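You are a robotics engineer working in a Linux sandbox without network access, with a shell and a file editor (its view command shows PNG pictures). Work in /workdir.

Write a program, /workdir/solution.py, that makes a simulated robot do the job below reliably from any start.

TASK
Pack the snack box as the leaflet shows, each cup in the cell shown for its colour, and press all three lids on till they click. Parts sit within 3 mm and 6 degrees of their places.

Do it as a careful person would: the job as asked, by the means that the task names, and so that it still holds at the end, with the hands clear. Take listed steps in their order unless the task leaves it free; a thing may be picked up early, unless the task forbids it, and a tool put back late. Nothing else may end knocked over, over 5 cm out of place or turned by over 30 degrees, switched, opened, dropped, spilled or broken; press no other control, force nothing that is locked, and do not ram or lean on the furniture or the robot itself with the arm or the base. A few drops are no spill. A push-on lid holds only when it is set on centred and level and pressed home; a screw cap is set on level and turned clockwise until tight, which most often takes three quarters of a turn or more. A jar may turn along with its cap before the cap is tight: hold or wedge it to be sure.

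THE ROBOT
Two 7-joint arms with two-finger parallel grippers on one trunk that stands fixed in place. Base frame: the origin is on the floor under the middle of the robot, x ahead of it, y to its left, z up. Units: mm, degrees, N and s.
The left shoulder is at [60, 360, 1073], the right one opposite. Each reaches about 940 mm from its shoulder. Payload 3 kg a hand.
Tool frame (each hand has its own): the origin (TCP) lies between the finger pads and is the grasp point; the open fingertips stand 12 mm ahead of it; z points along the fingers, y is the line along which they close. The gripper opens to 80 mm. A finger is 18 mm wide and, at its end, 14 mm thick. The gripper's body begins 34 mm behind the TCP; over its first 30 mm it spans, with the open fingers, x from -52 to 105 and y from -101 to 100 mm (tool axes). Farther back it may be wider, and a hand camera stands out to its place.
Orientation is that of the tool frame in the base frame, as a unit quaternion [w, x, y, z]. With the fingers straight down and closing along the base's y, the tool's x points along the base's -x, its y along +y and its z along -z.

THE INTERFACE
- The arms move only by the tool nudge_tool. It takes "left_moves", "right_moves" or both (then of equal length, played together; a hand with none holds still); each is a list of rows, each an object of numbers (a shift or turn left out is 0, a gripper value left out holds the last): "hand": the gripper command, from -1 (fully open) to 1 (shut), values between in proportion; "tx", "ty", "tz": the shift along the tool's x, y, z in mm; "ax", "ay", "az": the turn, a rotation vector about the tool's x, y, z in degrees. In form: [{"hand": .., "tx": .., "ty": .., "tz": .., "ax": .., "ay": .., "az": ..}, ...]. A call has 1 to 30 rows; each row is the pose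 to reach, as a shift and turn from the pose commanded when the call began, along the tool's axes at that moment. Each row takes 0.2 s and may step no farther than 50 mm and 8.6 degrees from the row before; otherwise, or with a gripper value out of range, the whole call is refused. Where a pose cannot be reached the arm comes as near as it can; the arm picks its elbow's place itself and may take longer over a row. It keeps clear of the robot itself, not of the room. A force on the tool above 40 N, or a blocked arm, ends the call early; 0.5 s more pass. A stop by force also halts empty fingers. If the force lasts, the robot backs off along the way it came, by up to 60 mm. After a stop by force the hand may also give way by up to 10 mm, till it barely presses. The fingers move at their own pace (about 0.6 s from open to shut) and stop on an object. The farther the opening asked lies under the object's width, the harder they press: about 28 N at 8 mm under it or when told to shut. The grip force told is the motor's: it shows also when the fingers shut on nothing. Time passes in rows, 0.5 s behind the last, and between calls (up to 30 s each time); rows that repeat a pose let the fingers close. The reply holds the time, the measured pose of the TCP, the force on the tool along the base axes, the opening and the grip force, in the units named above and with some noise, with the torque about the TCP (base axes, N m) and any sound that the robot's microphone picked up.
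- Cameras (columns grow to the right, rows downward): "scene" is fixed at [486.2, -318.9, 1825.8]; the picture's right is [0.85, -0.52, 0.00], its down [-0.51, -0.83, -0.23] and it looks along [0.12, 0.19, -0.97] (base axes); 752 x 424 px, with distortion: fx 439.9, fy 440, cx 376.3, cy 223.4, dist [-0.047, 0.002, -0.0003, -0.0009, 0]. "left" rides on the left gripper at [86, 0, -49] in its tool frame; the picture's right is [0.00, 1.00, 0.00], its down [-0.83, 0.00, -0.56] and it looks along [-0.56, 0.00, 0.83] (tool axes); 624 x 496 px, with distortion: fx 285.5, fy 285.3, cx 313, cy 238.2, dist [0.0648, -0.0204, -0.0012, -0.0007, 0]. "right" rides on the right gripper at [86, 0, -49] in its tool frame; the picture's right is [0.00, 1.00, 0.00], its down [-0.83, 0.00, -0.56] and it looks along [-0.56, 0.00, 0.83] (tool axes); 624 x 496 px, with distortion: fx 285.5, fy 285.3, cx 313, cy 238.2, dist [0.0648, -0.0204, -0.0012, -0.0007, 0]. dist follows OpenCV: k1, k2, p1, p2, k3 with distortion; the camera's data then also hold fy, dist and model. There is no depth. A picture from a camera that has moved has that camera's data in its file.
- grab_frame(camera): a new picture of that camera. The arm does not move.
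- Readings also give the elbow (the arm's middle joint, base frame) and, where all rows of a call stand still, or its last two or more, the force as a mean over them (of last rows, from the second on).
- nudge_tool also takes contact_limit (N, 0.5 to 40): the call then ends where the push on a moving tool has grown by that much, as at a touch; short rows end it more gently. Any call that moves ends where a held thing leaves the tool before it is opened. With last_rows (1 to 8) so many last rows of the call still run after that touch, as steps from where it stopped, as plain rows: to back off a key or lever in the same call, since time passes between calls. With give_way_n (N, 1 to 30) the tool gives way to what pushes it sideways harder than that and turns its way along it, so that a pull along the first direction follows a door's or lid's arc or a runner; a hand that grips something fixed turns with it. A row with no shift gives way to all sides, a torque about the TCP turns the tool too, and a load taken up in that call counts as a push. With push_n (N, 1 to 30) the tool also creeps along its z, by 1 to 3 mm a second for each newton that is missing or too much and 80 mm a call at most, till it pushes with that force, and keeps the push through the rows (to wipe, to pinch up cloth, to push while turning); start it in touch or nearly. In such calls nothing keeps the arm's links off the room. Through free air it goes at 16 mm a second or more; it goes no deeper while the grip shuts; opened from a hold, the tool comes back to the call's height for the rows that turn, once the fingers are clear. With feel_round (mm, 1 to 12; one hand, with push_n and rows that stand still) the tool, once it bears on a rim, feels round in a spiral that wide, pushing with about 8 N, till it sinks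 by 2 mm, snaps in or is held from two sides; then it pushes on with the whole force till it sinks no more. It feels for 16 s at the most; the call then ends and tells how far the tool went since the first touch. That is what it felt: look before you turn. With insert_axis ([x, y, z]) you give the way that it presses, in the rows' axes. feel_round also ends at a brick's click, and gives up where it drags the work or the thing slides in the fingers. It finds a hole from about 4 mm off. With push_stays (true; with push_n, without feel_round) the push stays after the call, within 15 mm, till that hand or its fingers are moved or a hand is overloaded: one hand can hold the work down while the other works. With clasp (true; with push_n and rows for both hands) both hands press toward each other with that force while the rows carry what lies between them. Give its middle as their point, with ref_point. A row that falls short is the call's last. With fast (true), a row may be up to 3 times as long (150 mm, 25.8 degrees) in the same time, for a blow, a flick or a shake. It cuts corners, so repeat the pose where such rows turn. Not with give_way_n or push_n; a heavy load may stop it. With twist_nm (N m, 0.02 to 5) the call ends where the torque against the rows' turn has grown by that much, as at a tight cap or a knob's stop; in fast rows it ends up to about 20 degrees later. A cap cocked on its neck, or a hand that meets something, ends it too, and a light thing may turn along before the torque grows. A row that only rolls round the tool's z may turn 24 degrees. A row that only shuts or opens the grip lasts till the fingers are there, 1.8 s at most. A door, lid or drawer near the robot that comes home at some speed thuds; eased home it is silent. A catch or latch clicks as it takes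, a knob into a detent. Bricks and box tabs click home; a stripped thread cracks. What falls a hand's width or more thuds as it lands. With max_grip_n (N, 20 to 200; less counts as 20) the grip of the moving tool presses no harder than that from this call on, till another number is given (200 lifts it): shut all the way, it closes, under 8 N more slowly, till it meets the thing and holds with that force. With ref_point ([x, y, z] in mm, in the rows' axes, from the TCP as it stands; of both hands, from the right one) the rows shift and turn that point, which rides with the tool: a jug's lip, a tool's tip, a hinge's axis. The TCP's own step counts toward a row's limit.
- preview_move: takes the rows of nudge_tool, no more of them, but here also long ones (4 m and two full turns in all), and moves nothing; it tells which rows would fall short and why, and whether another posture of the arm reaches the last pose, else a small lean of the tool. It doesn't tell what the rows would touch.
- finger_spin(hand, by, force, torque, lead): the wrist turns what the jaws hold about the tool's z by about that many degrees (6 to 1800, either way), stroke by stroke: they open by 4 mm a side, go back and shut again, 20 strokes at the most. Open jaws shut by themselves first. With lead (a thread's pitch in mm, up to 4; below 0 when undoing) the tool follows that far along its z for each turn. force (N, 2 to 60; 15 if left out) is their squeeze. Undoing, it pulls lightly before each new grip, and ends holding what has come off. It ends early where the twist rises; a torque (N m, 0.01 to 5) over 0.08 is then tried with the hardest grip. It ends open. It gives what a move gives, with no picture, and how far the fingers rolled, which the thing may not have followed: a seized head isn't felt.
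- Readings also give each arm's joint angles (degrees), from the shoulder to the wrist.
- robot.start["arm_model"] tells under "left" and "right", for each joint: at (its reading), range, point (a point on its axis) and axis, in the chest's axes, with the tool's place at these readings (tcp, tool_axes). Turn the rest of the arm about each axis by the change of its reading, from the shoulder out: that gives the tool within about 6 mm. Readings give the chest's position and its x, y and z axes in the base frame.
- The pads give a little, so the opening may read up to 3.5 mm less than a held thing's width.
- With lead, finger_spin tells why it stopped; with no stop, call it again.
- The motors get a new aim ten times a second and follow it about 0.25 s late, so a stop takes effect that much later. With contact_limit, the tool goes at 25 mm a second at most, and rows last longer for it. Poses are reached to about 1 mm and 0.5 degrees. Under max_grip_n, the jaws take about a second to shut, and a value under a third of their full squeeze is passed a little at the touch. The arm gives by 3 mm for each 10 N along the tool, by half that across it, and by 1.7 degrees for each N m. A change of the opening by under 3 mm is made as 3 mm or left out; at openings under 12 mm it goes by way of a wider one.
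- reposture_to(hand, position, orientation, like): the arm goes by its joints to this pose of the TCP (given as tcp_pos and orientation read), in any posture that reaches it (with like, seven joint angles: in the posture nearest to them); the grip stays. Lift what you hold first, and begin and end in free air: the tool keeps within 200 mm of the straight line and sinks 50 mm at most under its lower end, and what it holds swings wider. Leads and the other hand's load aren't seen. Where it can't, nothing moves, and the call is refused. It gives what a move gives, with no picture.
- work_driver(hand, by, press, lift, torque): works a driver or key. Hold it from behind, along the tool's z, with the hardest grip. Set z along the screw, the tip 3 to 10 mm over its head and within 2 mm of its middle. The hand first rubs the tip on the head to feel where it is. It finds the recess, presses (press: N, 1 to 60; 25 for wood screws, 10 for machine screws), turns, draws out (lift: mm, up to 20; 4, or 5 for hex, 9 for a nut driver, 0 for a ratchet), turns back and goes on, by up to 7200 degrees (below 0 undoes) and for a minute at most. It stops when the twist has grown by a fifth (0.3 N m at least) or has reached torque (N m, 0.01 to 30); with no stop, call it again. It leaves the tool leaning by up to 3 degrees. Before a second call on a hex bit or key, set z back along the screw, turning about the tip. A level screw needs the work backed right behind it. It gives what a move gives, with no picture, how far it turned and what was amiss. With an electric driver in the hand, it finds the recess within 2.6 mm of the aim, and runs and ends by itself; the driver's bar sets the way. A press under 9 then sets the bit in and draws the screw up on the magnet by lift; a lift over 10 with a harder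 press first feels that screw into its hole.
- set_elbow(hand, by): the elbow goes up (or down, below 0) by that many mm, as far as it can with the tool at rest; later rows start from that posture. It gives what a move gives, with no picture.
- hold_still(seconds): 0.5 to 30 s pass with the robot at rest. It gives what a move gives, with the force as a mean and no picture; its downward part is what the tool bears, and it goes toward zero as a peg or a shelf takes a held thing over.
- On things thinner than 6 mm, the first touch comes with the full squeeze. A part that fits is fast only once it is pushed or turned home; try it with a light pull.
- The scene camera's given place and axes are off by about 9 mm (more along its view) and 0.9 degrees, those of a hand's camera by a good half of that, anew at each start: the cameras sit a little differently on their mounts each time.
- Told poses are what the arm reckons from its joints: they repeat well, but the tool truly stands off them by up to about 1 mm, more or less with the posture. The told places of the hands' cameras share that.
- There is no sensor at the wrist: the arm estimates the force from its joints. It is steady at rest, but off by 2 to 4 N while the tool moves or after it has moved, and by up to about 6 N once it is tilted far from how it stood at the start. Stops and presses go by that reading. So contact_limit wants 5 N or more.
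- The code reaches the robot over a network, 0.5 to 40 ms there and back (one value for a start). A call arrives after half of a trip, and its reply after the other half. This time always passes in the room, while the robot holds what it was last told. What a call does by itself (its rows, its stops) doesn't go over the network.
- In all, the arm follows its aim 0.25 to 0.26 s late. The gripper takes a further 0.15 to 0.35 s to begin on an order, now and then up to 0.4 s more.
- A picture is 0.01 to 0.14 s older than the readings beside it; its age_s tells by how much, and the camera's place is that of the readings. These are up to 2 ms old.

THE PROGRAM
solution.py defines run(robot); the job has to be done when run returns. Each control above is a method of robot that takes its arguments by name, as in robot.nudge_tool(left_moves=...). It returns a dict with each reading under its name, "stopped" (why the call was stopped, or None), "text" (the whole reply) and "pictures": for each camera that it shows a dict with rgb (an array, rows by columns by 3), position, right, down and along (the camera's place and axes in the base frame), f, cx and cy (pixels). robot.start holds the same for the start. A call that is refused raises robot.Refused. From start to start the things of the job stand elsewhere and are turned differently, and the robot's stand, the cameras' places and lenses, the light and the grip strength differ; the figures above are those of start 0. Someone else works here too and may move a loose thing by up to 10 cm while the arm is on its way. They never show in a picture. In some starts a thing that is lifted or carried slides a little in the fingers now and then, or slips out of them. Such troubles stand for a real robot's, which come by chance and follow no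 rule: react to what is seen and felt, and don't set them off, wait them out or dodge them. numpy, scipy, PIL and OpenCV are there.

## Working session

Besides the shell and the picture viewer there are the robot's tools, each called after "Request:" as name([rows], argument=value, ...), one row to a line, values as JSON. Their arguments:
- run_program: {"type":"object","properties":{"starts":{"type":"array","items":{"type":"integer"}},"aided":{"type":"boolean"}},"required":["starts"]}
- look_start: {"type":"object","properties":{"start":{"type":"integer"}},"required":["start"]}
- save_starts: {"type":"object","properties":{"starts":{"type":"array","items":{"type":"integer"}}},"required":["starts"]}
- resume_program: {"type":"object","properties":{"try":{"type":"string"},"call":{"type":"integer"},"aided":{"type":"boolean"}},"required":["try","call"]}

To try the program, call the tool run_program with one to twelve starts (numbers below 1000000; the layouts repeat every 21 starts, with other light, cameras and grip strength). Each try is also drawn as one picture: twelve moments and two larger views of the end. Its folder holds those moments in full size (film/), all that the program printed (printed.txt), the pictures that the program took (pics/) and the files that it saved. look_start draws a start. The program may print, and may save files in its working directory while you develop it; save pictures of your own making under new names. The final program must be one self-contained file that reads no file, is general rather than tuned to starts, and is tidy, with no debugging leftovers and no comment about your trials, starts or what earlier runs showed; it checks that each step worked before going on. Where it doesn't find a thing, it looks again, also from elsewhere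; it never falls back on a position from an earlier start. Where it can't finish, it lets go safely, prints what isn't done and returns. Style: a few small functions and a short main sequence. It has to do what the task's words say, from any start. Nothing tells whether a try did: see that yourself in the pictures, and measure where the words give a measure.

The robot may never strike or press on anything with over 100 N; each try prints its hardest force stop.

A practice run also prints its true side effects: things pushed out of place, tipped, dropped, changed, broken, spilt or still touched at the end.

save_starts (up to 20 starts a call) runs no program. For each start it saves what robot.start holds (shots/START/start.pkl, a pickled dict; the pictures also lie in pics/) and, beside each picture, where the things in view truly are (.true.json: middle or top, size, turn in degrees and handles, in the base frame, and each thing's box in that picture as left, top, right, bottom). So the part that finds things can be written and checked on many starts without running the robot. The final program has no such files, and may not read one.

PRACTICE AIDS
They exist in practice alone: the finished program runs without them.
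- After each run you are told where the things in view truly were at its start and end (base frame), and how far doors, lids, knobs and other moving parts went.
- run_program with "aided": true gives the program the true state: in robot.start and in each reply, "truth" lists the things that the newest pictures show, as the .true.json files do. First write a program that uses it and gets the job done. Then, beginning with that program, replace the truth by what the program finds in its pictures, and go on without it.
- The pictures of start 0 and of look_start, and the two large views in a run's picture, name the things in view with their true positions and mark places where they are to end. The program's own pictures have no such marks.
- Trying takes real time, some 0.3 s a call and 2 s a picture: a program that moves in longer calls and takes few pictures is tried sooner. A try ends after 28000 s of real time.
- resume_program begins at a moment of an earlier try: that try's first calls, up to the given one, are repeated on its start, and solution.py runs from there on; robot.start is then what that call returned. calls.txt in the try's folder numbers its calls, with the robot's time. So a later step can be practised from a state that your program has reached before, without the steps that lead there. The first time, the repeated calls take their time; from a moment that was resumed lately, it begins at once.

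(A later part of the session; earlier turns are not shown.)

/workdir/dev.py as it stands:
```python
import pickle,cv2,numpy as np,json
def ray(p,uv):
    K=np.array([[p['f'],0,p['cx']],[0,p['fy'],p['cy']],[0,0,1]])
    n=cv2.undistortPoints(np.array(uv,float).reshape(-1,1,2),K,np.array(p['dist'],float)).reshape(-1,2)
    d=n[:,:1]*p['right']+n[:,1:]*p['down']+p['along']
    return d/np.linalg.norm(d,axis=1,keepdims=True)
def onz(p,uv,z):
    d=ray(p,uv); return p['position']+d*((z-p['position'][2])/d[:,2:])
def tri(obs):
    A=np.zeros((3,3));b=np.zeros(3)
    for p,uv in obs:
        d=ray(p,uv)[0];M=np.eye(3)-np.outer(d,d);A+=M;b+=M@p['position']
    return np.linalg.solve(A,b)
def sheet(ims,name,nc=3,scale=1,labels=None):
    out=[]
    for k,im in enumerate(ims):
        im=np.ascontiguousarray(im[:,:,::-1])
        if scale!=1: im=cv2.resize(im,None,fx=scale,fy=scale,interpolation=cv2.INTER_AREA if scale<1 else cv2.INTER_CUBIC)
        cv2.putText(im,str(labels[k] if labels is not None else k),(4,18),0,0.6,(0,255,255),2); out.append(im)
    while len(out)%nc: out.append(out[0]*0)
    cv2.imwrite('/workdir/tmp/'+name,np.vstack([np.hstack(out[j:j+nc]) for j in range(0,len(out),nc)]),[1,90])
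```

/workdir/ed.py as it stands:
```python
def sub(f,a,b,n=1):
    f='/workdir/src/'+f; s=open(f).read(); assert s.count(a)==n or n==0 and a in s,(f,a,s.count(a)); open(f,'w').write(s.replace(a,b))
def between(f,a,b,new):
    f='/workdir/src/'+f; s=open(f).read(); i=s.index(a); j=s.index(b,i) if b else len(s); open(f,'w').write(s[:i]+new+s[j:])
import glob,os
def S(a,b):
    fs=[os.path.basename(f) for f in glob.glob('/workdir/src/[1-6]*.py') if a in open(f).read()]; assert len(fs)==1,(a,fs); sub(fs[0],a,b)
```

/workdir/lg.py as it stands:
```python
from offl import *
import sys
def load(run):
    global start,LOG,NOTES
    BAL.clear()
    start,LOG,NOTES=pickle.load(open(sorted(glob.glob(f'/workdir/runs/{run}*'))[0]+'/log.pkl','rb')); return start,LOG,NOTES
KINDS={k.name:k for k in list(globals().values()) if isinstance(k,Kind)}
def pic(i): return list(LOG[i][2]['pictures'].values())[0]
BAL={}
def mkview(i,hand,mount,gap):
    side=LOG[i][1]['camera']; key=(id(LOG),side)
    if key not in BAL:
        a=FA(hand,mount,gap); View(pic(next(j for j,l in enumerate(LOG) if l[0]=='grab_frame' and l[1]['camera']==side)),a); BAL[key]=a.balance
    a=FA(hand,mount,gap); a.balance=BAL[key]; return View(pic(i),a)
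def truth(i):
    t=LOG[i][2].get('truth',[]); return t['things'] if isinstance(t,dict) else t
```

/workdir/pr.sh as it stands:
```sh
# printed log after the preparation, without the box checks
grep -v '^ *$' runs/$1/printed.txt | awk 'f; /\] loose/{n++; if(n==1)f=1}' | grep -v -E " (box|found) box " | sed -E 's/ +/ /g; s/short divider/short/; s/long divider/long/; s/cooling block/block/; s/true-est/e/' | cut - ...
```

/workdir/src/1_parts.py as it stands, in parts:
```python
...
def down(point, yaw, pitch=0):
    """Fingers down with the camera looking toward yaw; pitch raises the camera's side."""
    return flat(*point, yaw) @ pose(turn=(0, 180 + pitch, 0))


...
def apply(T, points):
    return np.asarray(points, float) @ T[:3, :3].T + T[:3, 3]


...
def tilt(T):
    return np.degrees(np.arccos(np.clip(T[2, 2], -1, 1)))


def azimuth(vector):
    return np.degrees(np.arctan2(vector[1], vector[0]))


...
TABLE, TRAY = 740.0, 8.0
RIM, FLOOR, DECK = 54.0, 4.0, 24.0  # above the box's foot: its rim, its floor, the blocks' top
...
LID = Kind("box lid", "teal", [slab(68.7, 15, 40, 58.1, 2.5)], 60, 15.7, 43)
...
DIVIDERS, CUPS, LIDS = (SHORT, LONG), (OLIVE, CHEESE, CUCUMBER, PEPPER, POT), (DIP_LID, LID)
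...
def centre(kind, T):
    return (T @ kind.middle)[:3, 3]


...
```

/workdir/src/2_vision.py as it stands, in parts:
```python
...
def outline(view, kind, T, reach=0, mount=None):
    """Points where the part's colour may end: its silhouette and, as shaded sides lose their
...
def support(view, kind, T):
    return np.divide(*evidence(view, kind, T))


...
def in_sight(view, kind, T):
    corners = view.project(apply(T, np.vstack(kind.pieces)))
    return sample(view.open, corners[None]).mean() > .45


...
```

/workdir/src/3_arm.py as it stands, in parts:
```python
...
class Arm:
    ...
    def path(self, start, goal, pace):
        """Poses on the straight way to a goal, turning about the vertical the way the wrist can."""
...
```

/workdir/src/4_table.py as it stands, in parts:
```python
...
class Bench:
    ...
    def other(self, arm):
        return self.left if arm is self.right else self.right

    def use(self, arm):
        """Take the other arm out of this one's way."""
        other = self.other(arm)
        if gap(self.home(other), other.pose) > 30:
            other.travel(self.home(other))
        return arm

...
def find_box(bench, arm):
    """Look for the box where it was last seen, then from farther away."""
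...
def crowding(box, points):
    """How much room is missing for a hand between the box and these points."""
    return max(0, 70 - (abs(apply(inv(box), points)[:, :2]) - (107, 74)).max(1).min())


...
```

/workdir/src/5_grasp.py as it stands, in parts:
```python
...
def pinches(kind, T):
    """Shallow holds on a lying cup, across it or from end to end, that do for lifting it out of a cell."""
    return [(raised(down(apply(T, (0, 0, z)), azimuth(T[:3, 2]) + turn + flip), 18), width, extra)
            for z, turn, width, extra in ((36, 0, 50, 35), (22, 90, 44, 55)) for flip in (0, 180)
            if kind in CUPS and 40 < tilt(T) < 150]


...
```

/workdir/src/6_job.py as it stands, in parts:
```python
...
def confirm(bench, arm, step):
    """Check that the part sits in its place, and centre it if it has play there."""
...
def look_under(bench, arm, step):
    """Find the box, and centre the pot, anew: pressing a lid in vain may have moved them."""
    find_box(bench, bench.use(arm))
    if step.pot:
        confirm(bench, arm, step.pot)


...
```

```bash
cd /workdir && cat > tmp/a.py <<'E'
from lg import *
start,LOG,NOTES=load('035_start7')
ims=[]
for n in (193,206,235):
    what,name,T,vs=NOTES[n]
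    for (i,hand,mount,g) in vs:
        v=mkview(i,hand,mount,g)
        im=(np.clip(v.rgb,0,1)*255).astype(np.uint8).copy()
        p,px,nr,o=outline(v,KINDS[name],T)
        for q in px: cv2.circle(im,tuple(int(a) for a in q),1,(255,0,0),-1)
        print(n,i,len(px),support(v,KINDS[name],T))
        ims.append(im)
from PIL import Image
Image.fromarray(np.vstack([np.hstack(ims[0::2]),np.hstack(ims[1::2])])).resize((1560,826)).save('tmp/out.png')
E
cat offl.py; PYTHONPATH=. python3 tmp/a.py
```

```text
import pickle,glob,numpy as np,cv2,time
from dev import sheet
np.set_printoptions(linewidth=200,suppress=True,precision=2)
exec(''.join(open(f).read() for f in sorted(glob.glob('/workdir/src/[1-7]*.py'))))
class FA:
    def __init__(s,T,mount,opening,cal=True): s.pose,s.mount,s.opening,s.calibrated=T,mount,opening,cal; s.balance=None
def draw(v,kind,T,im=None,col=(1,0,1),s=1):
    if im is None: im=cv2.resize(v.rgb*(.6+.4*v.open[...,None]),None,fx=s,fy=s,interpolation=cv2.INTER_CUBIC)
    for a in outline(v,kind,T)[1]: cv2.circle(im,tuple(np.round((a+.5)*s-.5).astype(int).tolist()),1 if s>1 else 0,col,-1)
    return im
def u8(im): return (np.clip(im,0,1)*255).astype(np.uint8)
def desc(T,h=0):
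    p=apply(T,[0,0,h]); return f"({p[0]:.1f},{p[1]:.1f},{p[2]-h:.1f}) y{heading(T):.1f} t{tilt(T):.1f}"
def crop(v,kind,T,reach=2,s=3,half=150,gain=1.3):
    im=cv2.resize(v.rgb*(.6+.4*v.open[...,None])*gain,None,fx=s,fy=s,interpolation=cv2.INTER_CUBIC)
    for a in outline(v,kind,T,reach)[1]: cv2.circle(im,tuple(np.round((a+.5)*s-.5).astype(int).tolist()),1,(1,0,1),-1)
    for a in match(v,kind,T,reach)[2]: cv2.circle(im,tuple(np.round((a+.5)*s-.5).astype(int).tolist()),1,(0,1,0),-1)
    u=np.clip((v.project(apply(T,[0,0,kind.height*.7]))*s).astype(int),0,[624*s,496*s])
    return u8(np.pad(im,((half,half),(half,half),(0,0)))[u[1]:u[1]+2*half,u[0]:u[0]+2*half])
def note(*a): passTraceback (most recent call last):
  File "/workdir/tmp/a.py", line 1, in <module>
    from lg import *
  File "/workdir/lg.py", line 1, in <module>
    from offl import *
  File "/workdir/offl.py", line 1, in <module>
    import pickle,glob,numpy as np,cv2,time
ModuleNotFoundError: No module named 'cv2'
```

View /workdir/tmp/out.png

```text
The path /workdir/tmp/out.png does not exist. Please provide a valid path.
```

```bash
cd /workdir && cp tmp/a.py t40.py && python3 t40.py
```

```text
193 892 148 0.6351351351351351
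193 894 198 0.34210526315789475
206 952 173 0.6893939393939394
206 954 221 0.7317073170731707
235 1091 173 0.7938931297709924
235 1093 220 0.8048780487804879
```

View /workdir/tmp/out.png

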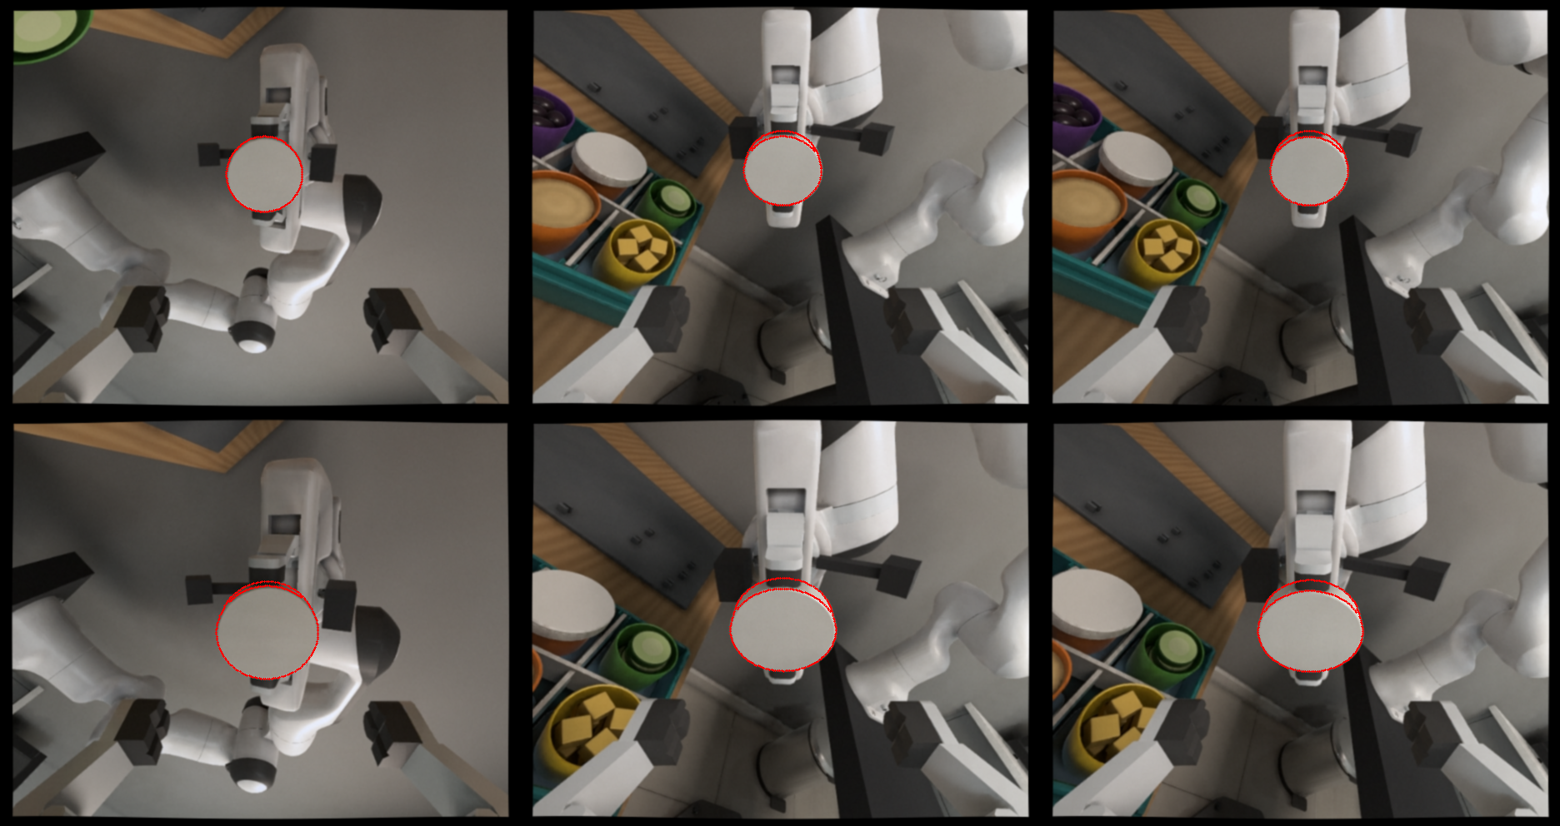

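```bash
cd /workdir && sh pr.sh 035_start15 170 | grep -v "falls short" | sed -n '30,125p'
```

```text
[207] n41 after block (581.1,9.8,740.5) y-62.0 t1.9 sup [0.78] off [ 1.1 0.7 -3.5 0.2 -1.9 0.4] | e [ 0.1 -0.1 3.5] y28.0 t0
[212] n44 locate long (600.0,-104.3,748.0) y0.4 t0.0 sup [1.0] off [ 0.8 0.4 0.1 -0. -0. 0.4] | e [-0. -0.7 0.2] y0.0 t0
[212] grasp 0 10 10
[212] plan 10
[215] n45 pick long (600.3,-104.6,749.0) y0.3 t0.0 sup [1.0, 0.99] | e [-0.3 -0.4 -0.8] y0.0 t0
[229] short by False [-0.4 0. -0.7 0.3 -0.1 -0.2]
[235] n48 after long (639.2,41.4,765.0) y-152.2 t1.1 sup [0.98] off [-0.1 0. 1. -0. 1.1 0. ] | e [ 1.1 -0.3 -0.7] y28.0 t0
[237] n49 locate olive cup (521.8,-330.0,751.1) y-0.0 t0.0 sup [1.0] off [-0.7 -0.7 -0.8 0. -0. -0. ] | e [ 0.2 0. -3.1] y-90.0 t0
[237] grasp 30 5 3
[237] plan 3
[239] n50 pick olive cup (522.0,-329.8,749.2) y30.0 t0.0 sup [1.0, 0.92] | e [-0. -0.2 -1.2] y-90.0 t0
[249] short by False [-0.1 0.3 -1. -0.1 -0.2 0.1]
[255] n53 after olive cup (713.0,42.4,764.4) y-152.2 t0.0 sup [1.0] off [-0.4 1.2 0.4 -0. -0. 0. ] | e [ 0. -0.4 -0.4] y-48.0 t0
[257] n54 locate cheese cup (606.3,-247.0,750.8) y-0.0 t0.0 sup [1.0] off [ 0.1 0.4 0.6 0. 0. -0. ] | e [-0.3 0. -2.8] y-90.0 t0
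[257] grasp 60 0 1
[257] plan 1
[259] n55 pick cheese cup (605.8,-246.5,748.9) y60.0 t0.0 sup [1.0, 1.0] | e [ 0.2 -0.5 -0.9] y-90.0 t0
[269] short by False [-0.3 0.2 -0.4 0.1 -0.1 -0.1]
[275] n58 after cheese cup (564.6,40.5,764.5) y-152.1 t0.0 sup [1.0] off [-0.1 -0.6 0.5 0. -0. -0. ] | e [ 0.4 -0.5 -0.5] y-77.0 t0
[277] n59 locate cucumber cup (688.6,-162.1,750.8) y-0.0 t0.0 sup [1.0] off [ 0.3 -0.1 0.8 -0. 0. -0. ] | e [ 0.4 0.1 -2.8] y27.0 t0
[277] grasp 60 0 1
[277] plan 1
[279] n60 pick cucumber cup (688.7,-161.7,748.9) y60.0 t0.0 sup [1.0, 0.99] | e [ 0.3 -0.3 -0.9] y27.0 t0
[289] short by False [-0.8 -0.3 0.2 0.1 -0.1 0.2]
[295] n63 after cucumber cup (595.7,-18.5,764.5) y-151.8 t0.0 sup [1.0] off [ 0.8 0.4 0.5 -0. 0. -0. ] | e [ 0.3 -0.5 -0.5] y40.0 t0
[297] n64 locate pepper cup (606.2,-330.3,750.3) y-0.0 t0.0 sup [1.0] off [-0.4 -0. 1.7 0. -0. -0. ] | e [-0.2 0.3 -2.3] y-90.0 t0
[297] grasp 50 0 1
[297] plan 1
[299] n65 pick pepper cup (606.3,-330.0,749.1) y50.0 t0.0 sup [1.0, 0.95] | e [-0.3 -0. -1.1] y-90.0 t0
TEST drop pepper cup [ -6.5 -37.2 -0. ]
pepper cup: TEST
[319] n68 search pepper cup (675.2,66.6,740.0) y-0.0 t0.0 sup [0.0, 0.0, 0.0] | e [ 9.8 45.4 26. ] y25.0 t86
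[319] n69 stray pepper cup (696.1,92.5,787.1) y-59.9 t90.0 sup [1.0, 1.0, 1.0] | e [-0.1 0.5 0.9] y25.0 t86
[321] n70 locate pepper cup (696.5,92.5,786.3) y-59.8 t90.0 sup [0.98] off [-0.4 -0.8 -0.2 0. 0.2 0. ] | e [-0.4 0.5 1.7] y25.0 t86
[321] plan 173
[325] n71 pick pepper cup (696.6,92.6,786.2) y-54.6 t90.3 sup [0.97, 0.53] | e [-0.5 0.5 1.9] y25.0 t86
pepper cup: it had to be laid aside first
 [336] left t571.1 {'contact_limit': 7} [800.8, 163.2, 807.1] F [-0.8, 0.5, 1.8] open 48.8 27.6 stopped in row 6 (left hand) TOUCH
[349] n74 search pepper cup (800.8,163.2,740.0) y-0.0 t0.0 sup [0.1, 0.1, 0.08] | e [ 5.2 -13.2 26. ] y25.0 t86
[349] n75 stray pepper cup (816.5,131.1,787.4) y-68.4 t87.0 sup [0.99, 1.0, 1.0] | e [ 0.6 -0. -0.6] y25.0 t86
[352] n76 locate pepper cup (816.7,131.5,788.7) y-67.6 t87.2 sup [0.98] off [ 0. 1.3 0.3 0.2 -0. -0. ] | e [ 0.4 -0.5 -1.8] y25.0 t86
[352] plan 336
[356] n77 pick pepper cup (816.6,131.4,787.0) y-67.7 t87.1 sup [0.98, 0.74] | e [ 0.7 -0.3 -0.1] y25.0 t86
pepper cup: it had to be laid aside first
 [364] left t628.3 {'contact_limit': 7} [551.3, 31.4, 782.8] F [0.2, -1.0, -0.2] open 49.7 27.9 stopped in row 12 (left hand) TOUCH
[377] n80 search pepper cup (551.3,31.4,740.0) y-0.0 t0.0 sup [0.18, 0.19, 0.15] | e [ 7.7 -12.4 2. ] y25.0 t86
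[377] n81 stray pepper cup (570.3,0.9,760.7) y-79.4 t85.3 sup [1.0, 0.98, 0.99] | e [ 0.2 -0.5 1.5] y25.0 t86
[379] n82 locate pepper cup (570.4,0.8,762.5) y-79.4 t85.4 sup [1.0] off [ 0.3 1.8 0. 0. -0.1 -0. ] | e [ 0.1 -0.5 -0.2] y25.0 t86
[379] plan 5
[382] n83 pick pepper cup (570.1,1.2,761.6) y-82.2 t84.7 sup [1.0, 0.88] | e [ 0.3 -0.9 0.3] y25.0 t86
[389] n84 lifted pepper cup (568.4,2.0,873.8) y-69.2 t87.6 sup [0.74] off [ 1.1 1.9 1.3 2.7 -1.9 1.5] | e [ 1.8 -2. -0.7] y25.0 t86
[398] n85 pick pepper cup (559.8,88.1,931.2) y61.5 t44.6 sup [1.0, 1.0] | e [-0.8 0.3 -0.8] y-72.0 t46
[411] short by False [ 0.4 -0.1 -0.4 -0. -0.1 0. ]
[417] n88 after pepper cup (804.1,148.7,764.3) y-153.2 t0.0 sup [1.0] off [-1.2 0.4 0.3 -0. -0. 0. ] | e [-0.2 0.3 -0.3] y-166.0 t0
[424] n91 locate hummus pot (496.1,-239.5,750.8) y-0.0 t0.0 sup [0.98] off [-0.3 -0.4 -0.4 0. -0. -0. ] | e [-0.1 0.5 -2.8] y-81.0 t0
[424] grasp 90 15 9
[424] plan 9
[426] n92 pick hummus pot (496.0,-239.1,749.3) y90.0 t0.0 sup [0.98, 1.0] | e [-0. 0.1 -1.3] y-81.0 t0
TEST drop hummus pot [-2.2 -2.4 -0. ]
hummus pot: TEST
[448] n95 search hummus pot (771.2,57.6,740.0) y-0.0 t0.0 sup [0.25, 0.27, 0.11] | e [-1.2 -0.6 24. ] y1.0 t0
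[448] n96 stray hummus pot (779.0,60.6,764.8) y6.0 t17.1 sup [0.7, 0.83, 0.5] | e [-3. -1.2 0.2] y1.0 t0
[450] n97 locate hummus pot (778.4,61.3,764.7) y6.0 t17.1 sup [0.58] off [-0.6 0.8 0. 0. 0.1 -0. ] | e [-2.4 -1.9 0.3] y1.0 t0
[450] grasp 20 10 45
[450] plan 45
[452] n98 pick hummus pot (778.0,61.0,763.6) y25.2 t17.0 sup [0.57, 0.63] | e [-2. -1.5 1.3] y1.0 t0
 [461] right t805.0 {'contact_limit': 7} [772.6, 57.9, 814.0] F [0.7, -2.0, -0.4] open 50.6 24.6 stopped in row 14 (right hand) TOUCH
[462] short by True [ 0.3 1.3 -2.6 0.3 0.2 -0.2]
[468] n101 after hummus pot (775.6,56.7,764.4) y-153.2 t0.1 sup [0.99] off [ 0.1 4.3 0.4 -0.1 0. -0.1] | e [ 0.4 -0.7 -0.4] y138.0 t0
[468] centring [0.1 4.3]
[468] grasp 320 15 16
[470] n102 pick hummus pot (775.8,56.5,764.9) y166.8 t0.3 sup [0.98, 0.81] | e [ 0.1 -0.4 -0.9] y138.0 t0
[481] n104 after hummus pot (773.9,60.3,764.4) y-153.2 t0.0 sup [1.0] off [-0.4 0.3 0.4 -0. -0. -0. ] | e [ 0.1 -0.3 -0.4] y138.0 t0
[483] n105 locate hummus pot (681.6,-318.9,751.0) y-0.0 t0.0 sup [0.9] off [ 0.5 -0.4 1. 0. 0. -0. ] | e [-0.6 -0.1 -3. ] y88.0 t0
[483] grasp 70 25 12
[483] plan 12
[486] n106 pick hummus pot (681.0,-318.6,748.9) y70.0 t0.0 sup [0.91, 1.0] | e [ 0. -0.4 -0.9] y88.0 t0
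TEST drop hummus pot [ -9.4 -66.4 -0. ]
hummus pot: TEST
[508] n109 search hummus pot (734.8,53.0,740.0) y-0.0 t0.0 sup [0.17, 0.0, 0.0] | e [40.2 7. 24. ] y138.0 t0
[508] n110 stray hummus pot (719.3,51.2,812.1) y176.5 t79.3 sup [0.95, 0.77, 0.69] | e [ 0.9 -1. -0.2] y162.0 t82
[510] n111 locate hummus pot (719.6,50.4,813.5) y177.0 t79.8 sup [0.88] off [-0.5 1.5 -0.4 0.5 -0.1 -0. ] | e [ 0.5 -0.3 -1.4] y162.0 t82
[510] plan 37
[513] n112 pick hummus pot (719.4,50.4,813.3) y178.5 t80.9 sup [0.88, 0.87] | e [ 0.5 -0.3 -0.7] y162.0 t82
 [516] right t898.9 {'contact_limit': 7} [723.1, 60.9, 823.1] F [1.5, -1.0, 2.3] open 61.8 0.2 stopped in row 5 (right hand) TOUCH
hummus pot: the fingers did not get round it
[531] n115 search hummus pot (725.1,72.0,740.0) y-0.0 t0.0 sup [0.19, 0.01, 0.0] | e [-1.1 1. 54. ] y163.0 t86
[531] n116 stray hummus pot (718.5,52.6,814.1) y105.6 t82.9 sup [1.0, 0.72, 0.73] | e [-0.1 -0.7 -0.8] y163.0 t86
[533] n117 locate hummus pot (719.0,52.5,816.5) y104.1 t83.2 sup [0.95] off [-1. 2.2 0.3 0.4 -0.3 -0. ] | e [-0.7 -0.6 -3.1] y163.0 t86
[533] plan 62
[536] n118 pick hummus pot (718.2,52.0,815.0) y94.8 t85.5 sup [0.99, 0.94] | e [-0. -0.1 -0.7] y163.0 t86
 [539] right t949.1 {'contact_limit': 7} [721.5, 62.7, 823.2] F [1.8, -2.3, -1.2] open 61.8 0.0 stopped in row 5 (right hand) TOUCH
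hummus pot: the fingers did not get round it
[554] n121 search hummus pot (724.1,73.7,740.0) y-0.0 t0.0 sup [0.21, 0.01, 0.0] | e [-0.1 -0.7 54. ] y163.0 t86
[554] n122 stray hummus pot (718.1,52.7,814.2) y164.6 t83.4 sup [1.0, 0.77, 0.72] | e [ 0.1 -0.8 -0.7] y163.0 t86
[556] n123 locate hummus pot (718.8,52.6,816.9) y164.5 t83.8 sup [0.95] off [-0.7 2.7 0.4 0.4 -0.3 -0. ] | e [-0.6 -0.7 -3.3] y163.0 t86
```

```bash
cd /workdir && sh pr.sh 035_start18 230 | grep -n -B14 -A8 -E "40 N|above 40|over 40" | head -70
```

```text
57-[277] short by False [ 0. -0.4 -0.2 -0. 0. -0.1]
58-[283] n60 after cheese cup (411.2,-12.1,764.3) y-142.6 t0.0 sup [1.0] off [-0.3 1.3 0.3 -0. -0. 0. ] | e [-0.2 0.1 -0.3] y-52.0 t0
59-[285] n61 locate cucumber cup (379.8,-304.0,749.4) y-0.0 t0.0 sup [1.0] off [ 0.4 0.5 -0.4 0. 0. -0. ] | e [ 0.2 0. -1.4] y-88.0 t0
60-[285] grasp 40 20 8
61-[285] plan 8
62-[287] n62 pick cucumber cup (379.9,-303.8,748.0) y40.0 t0.0 sup [1.0, 1.0] | e [ 0.1 -0.2 -0. ] y-88.0 t0
63-TEST drop cucumber cup [-14.1 -47.7 -0. ]
64-cucumber cup: TEST
65-[307] n65 search cucumber cup (435.7,-111.9,740.0) y-0.0 t0.0 sup [0.0, 0.0, 0.0] | e [-79.7 63.9 2. ] y114.0 t86
66-[307] n66 stray cucumber cup (374.6,-37.7,760.9) y3.8 t87.1 sup [0.99, 0.91, 0.93] | e [0.6 0.3 1.9] y114.0 t86
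67-[309] n67 locate cucumber cup (375.2,-38.2,763.2) y2.8 t86.9 sup [0.99] off [ 1. 2.1 -0.1 -0.1 0.2 -0. ] | e [ 0. 0.9 -0.4] y114.0 t86
68-[309] plan 297
69-[309] drag 57 [-30. -52. 0.]
70- [312] right t520.8 {'contact_limit': 6} [350.2, -44.7, 804.7] F [2.6, 0.2, 1.0] open 0.0 27.4 stopped in row 11 (right hand) TOUCH
71: [314] right t523.5 {'push_n': 5, 'contact_limit': 22} [338.3, -63.5, 806.5] F [2.6, -0.9, 0.1] open 9.9 1.8 stopped in row 7 (right hand): the force on the tool passed its limit at 40 N (the readings are from after the stop)
72:cucumber cup: stopped in row 7 (right hand): the force on the tool passed its limit at 40 N (the readings are from after the stop); the commanded pose is now the measured one
73-[327] n70 search cucumber cup (355.4,-48.3,740.0) y-0.0 t0.0 sup [0.32, 0.21, 0.07] | e [-4.4 -9.7 2. ] y113.0 t86
74-[327] n71 stray cucumber cup (370.3,-47.5,761.0) y-137.6 t85.8 sup [0.97, 0.97, 0.97] | e [ 0. -0. 1.4] y113.0 t86
75-[329] n72 locate cucumber cup (369.9,-47.6,760.5) y-137.6 t85.8 sup [0.98] off [ 0. -0.5 0.3 -0. 0. -0. ] | e [0.4 0.1 1.9] y113.0 t86
76-[329] plan 309
77-[329] drag 92 [-17.5 30.3 0. ]
78- [332] right t561.9 {'contact_limit': 6} [345.0, -54.6, 804.8] F [3.1, -1.4, -0.5] open 0.0 25.3 stopped in row 9 (right hand) TOUCH
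79-cucumber cup: it had to be drawn clear first
80-[348] n75 search cucumber cup (330.9,-26.4,740.0) y-0.0 t0.0 sup [0.06, 0.06, 0.06] | e [ 16.1 -20.6 2. ] y121.0 t86
```

```bash
cd /workdir && cat > t41.py <<'E'
from lg import *
start,LOG,NOTES=load('035_start15')
for i in range(321,340):
    n,k,r=LOG[i]
    if n=='nudge_tool':
        print(i,{a:b for a,b in k.items() if 'moves' not in a},[a for a in k if 'moves' in a],r['left_tcp_pos'],r['left_orientation'],r['left_contact_force'],r['left_opening'],r['stopped'])
    else: print(i,n,k)
ims=[pic(i)['rgb'] for i in range(320,345) if LOG[i][0]=='grab_frame'][:4]
from PIL import Image
Image.fromarray(np.vstack([np.hstack(ims[:2]),np.hstack(ims[2:4])])).save('tmp/out.png')
E
python3 t41.py
```

```text
321 {} ['left_moves'] [635.3, 48.4, 1050.1] [-0.148, 0.685, 0.699, 0.145] [0.5, 1.0, 0.5] 80.1 None
322 grab_frame {'camera': 'left'}
323 {} ['left_moves'] [678.6, 123.9, 859.1] [0.001, 0.496, 0.868, 0.0] [0.2, -0.5, 0.3] 80.1 None
324 grab_frame {'camera': 'left'}
325 {} ['left_moves'] [678.6, 123.9, 859.1] [0.001, 0.496, 0.868, 0.0] [0.2, -0.5, 0.3] 64.0 None
326 {} ['left_moves'] [678.8, 123.9, 854.1] [0.001, 0.496, 0.868, 0.0] [-0.1, 0.0, 0.5] 64.0 None
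327 {'contact_limit': 7} ['left_moves'] [678.1, 123.8, 813.1] [0.001, 0.496, 0.868, 0.0] [-0.6, -0.2, 0.7] 64.0 None
328 {'contact_limit': 7} ['left_moves'] [678.2, 123.6, 804.5] [0.001, 0.497, 0.868, -0.001] [-0.4, 0.6, 2.2] 64.0 None
329 {} ['left_moves'] [678.3, 123.8, 804.6] [0.0, 0.498, 0.867, 0.0] [0.4, 2.2, 0.9] 53.0 None
330 {} ['right_moves'] [678.3, 123.8, 804.6] [0.0, 0.498, 0.867, 0.0] [0.3, 1.9, 0.9] 53.0 None
331 {} ['right_moves'] [678.3, 123.8, 804.6] [0.0, 0.498, 0.867, 0.0] [0.2, 1.9, 0.8] 53.0 None
332 {} ['right_moves'] [678.2, 123.8, 804.6] [0.0, 0.498, 0.867, 0.0] [0.1, 1.6, 0.6] 53.0 None
333 {} ['left_moves'] [678.5, 123.7, 864.3] [0.0, 0.497, 0.868, -0.002] [0.0, -0.5, -5.0] 53.0 None
334 {} ['left_moves'] [800.8, 164.1, 864.2] [0.001, 0.499, 0.867, -0.004] [-0.9, 0.5, -4.2] 53.0 None
335 {} ['left_moves'] [800.5, 163.2, 824.6] [0.002, 0.497, 0.868, -0.002] [-0.1, 0.5, 0.0] 48.8 None
336 {'contact_limit': 7} ['left_moves'] [800.8, 163.2, 807.1] [0.002, 0.498, 0.867, -0.002] [-0.8, 0.5, 1.8] 48.8 stopped in row 6 (left hand): the force on the tool changed by as much as was asked; the commanded pose now lies on the row's line, as far along as the tool got
337 {} ['left_moves'] [800.8, 163.2, 807.0] [0.002, 0.498, 0.867, -0.002] [-0.9, 0.5, 1.3] 58.7 None
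338 {} ['left_moves'] [800.7, 163.7, 856.8] [0.002, 0.498, 0.867, -0.002] [-0.6, 0.0, 0.1] 58.7 None
339 {} ['left_moves'] [800.7, 163.6, 856.8] [0.002, 0.498, 0.867, -0.002] [-0.7, 0.0, 0.0] 58.7 None
```

View /workdir/tmp/out.png

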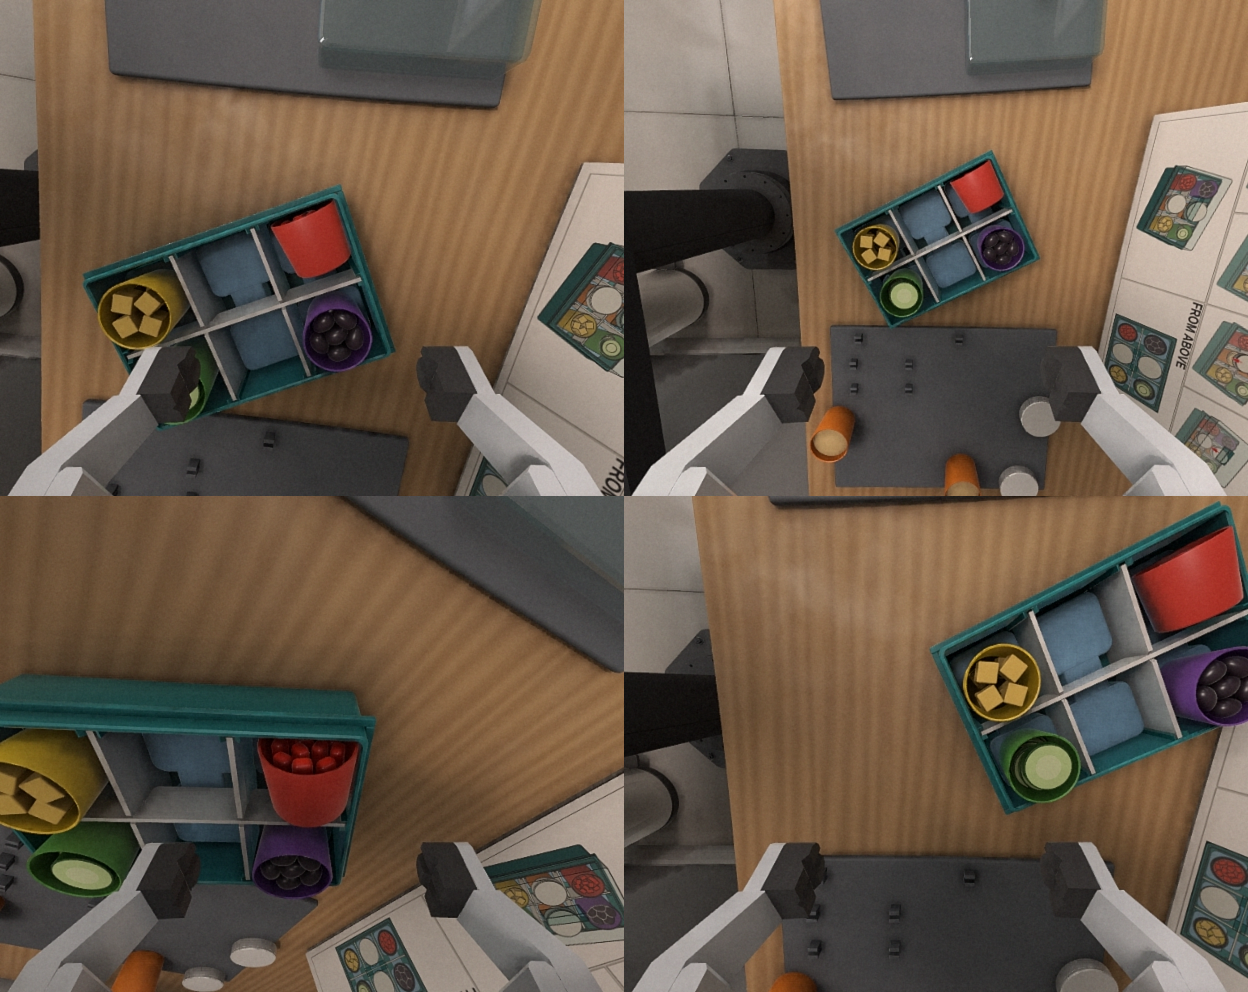

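```bash
cd /workdir && cp -r src src_bak_035 && cat > tmp/e.py <<'E'
import sys; sys.path.insert(0,'/workdir')
from ed import *
S('''    if min(support(view, kind, T) for view in views) < (.55 if kind is LID else .4 if tilt(T) < 20 else .25):
''','''    least = .55 if kind is LID else .4 if tilt(T) < 20 else .25
    if any(support(view, kind, T) < least for view in views if not other.load or in_sight(view, kind, T)):
''')
between('5_grasp.py','def pinches','def easiest_hold','''def pinches(kind, T):
    """Holds on a cup that lies in a cell, across it or from end to end, with the fingertips just over the rim."""
    return [(down((*apply(T, (0, 0, z))[:2], TABLE + RIM + 13.5), azimuth(T[:3, 2]) + turn + flip), width, extra)
            for z, turn, width, extra in ((36, 0, 50, 35), (22, 90, 44, 55)) for flip in (0, 180)
            if kind in CUPS and 40 < tilt(T) < 150 and -14 < centre(kind, T)[2] - TABLE - RIM < 8]


''')
between('6_job.py','def look_under','def account_for','''def look_under(bench, arm):
    """Find the box and centre its cups anew, since a mishap there may have moved them."""
    find_box(bench, bench.use(arm))
    lidded = [step.pot for step in bench.packed]
    for step in bench.packed:
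        if step.kind.round and step not in lidded:
            confirm(bench, arm, step)
    bench.shaken = False


''')
S('''            if step.clicked is False:
                look_under(bench, bench.other(arm), step)
''','''            if bench.shaken and step.kind in LIDS:
                look_under(bench, bench.other(arm))
''')
S('''            bench.packed, bench.looker = [other for other in bench.packed if other is not step], None
''','''            bench.packed, bench.looker = [other for other in bench.packed if other is not step], None
            if crowding(bench.box, [bench.last_seen]) and any(other.kind.round for other in bench.packed):
                bench.shaken = True
''')
S('clicked: bool = None','clicked: bool = False')
S('''        self.box, self.looker, self.last_seen = None, None, None
''','''        self.box, self.looker, self.last_seen, self.shaken = None, None, None, False
''')
E
python3 tmp/e.py && sh mk.sh "VERBOSE=False; SLIDE={}; DROP={0:.8,1:.8,5:.8}; KEEP=range(6)" over.txt; cat drop.txt; sh pr.sh 035_start7 170 | grep -n -A3 "TEST drop dip"
```

```text
# test harness: lets go of chosen parts during the carry, once each
_place, _dropped, ALL = place, set(), list(STEPS)
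STEPS[:] = [ALL[n] for n in globals().get('KEEP', range(15))]
_rng = np.random.default_rng()
DROPS = [n for n in DROPS if _rng.random() < globals().get("P", 1)]
def place(bench, arm, step):
    if ALL.index(step) in DROPS and step not in _dropped:
        _dropped.add(step)
        start = arm.aim
        way = list(arm.path(arm.aim, arm.lifted(start), 25))
        arm.aim = way[-1]
        slot = step.slot @ plan_drop(arm, step.kind, arm.load.held, bench.box @ step.slot)[1]
        rest = list(arm.path(arm.aim, arm.lifted(bench.box @ slot @ inv(arm.load.held)), 25))
        arm.aim = start
        k = len(way) - 2 + int(_rng.random() ** 1.3 * len(rest) * .7)
        poses = (way + rest)[:k + 4]
        if step.kind in CUPS and globals().get('TIP'):
            k = max(k, len(way)); poses = (way + rest)[:k]
            arm.move(poses[-1], 25); start = arm.aim
            poses, k = [raised(start, 4 * n) @ pose(turn=(0, 8 * n, 0)) for n in (1, 2, 3, 4, 5, 5, 5, 5)], 5
        rows = [dict(zip(ROW, screw(inv(start) @ T).tolist())) for T in poses]
        for row in rows[k:]:
            row['hand'] = float(np.clip(1 - (arm.opening + 14) / 40, -1, 1))
        arm.load = None
        arm.send(rows[:30])
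        raise Trouble(f"TEST drop at row {k}/{len(way)}+{len(rest)}", arm.pose[:3, 3])
    return _place(bench, arm, step)
_pack = pack
def pack(bench, step):
    try:
        _pack(bench, step)
    except Lost as e:
        print("TEST gave up:", step.kind.name, e)
        let_go(bench)
        if step.kind in DIVIDERS + (BLOCK,) or step.kind is POT: raise
125:TEST drop dip lid [ 19.1 -20.2 -0. ]
126-dip lid: TEST
127-[543] n119 search dip lid (686.4,-65.4,740.0) y-0.0 t0.0 sup [0.11, 0.09, 0.02] | e [-17.4 -99.6 4. ] y70.0 t171
128-[543] n120 stray dip lid (669.8,-164.3,757.1) y179.1 t175.8 sup [1.0, 1.0, 1.0] | e [-0.8 -0.2 -1.1] y70.0 t171
```

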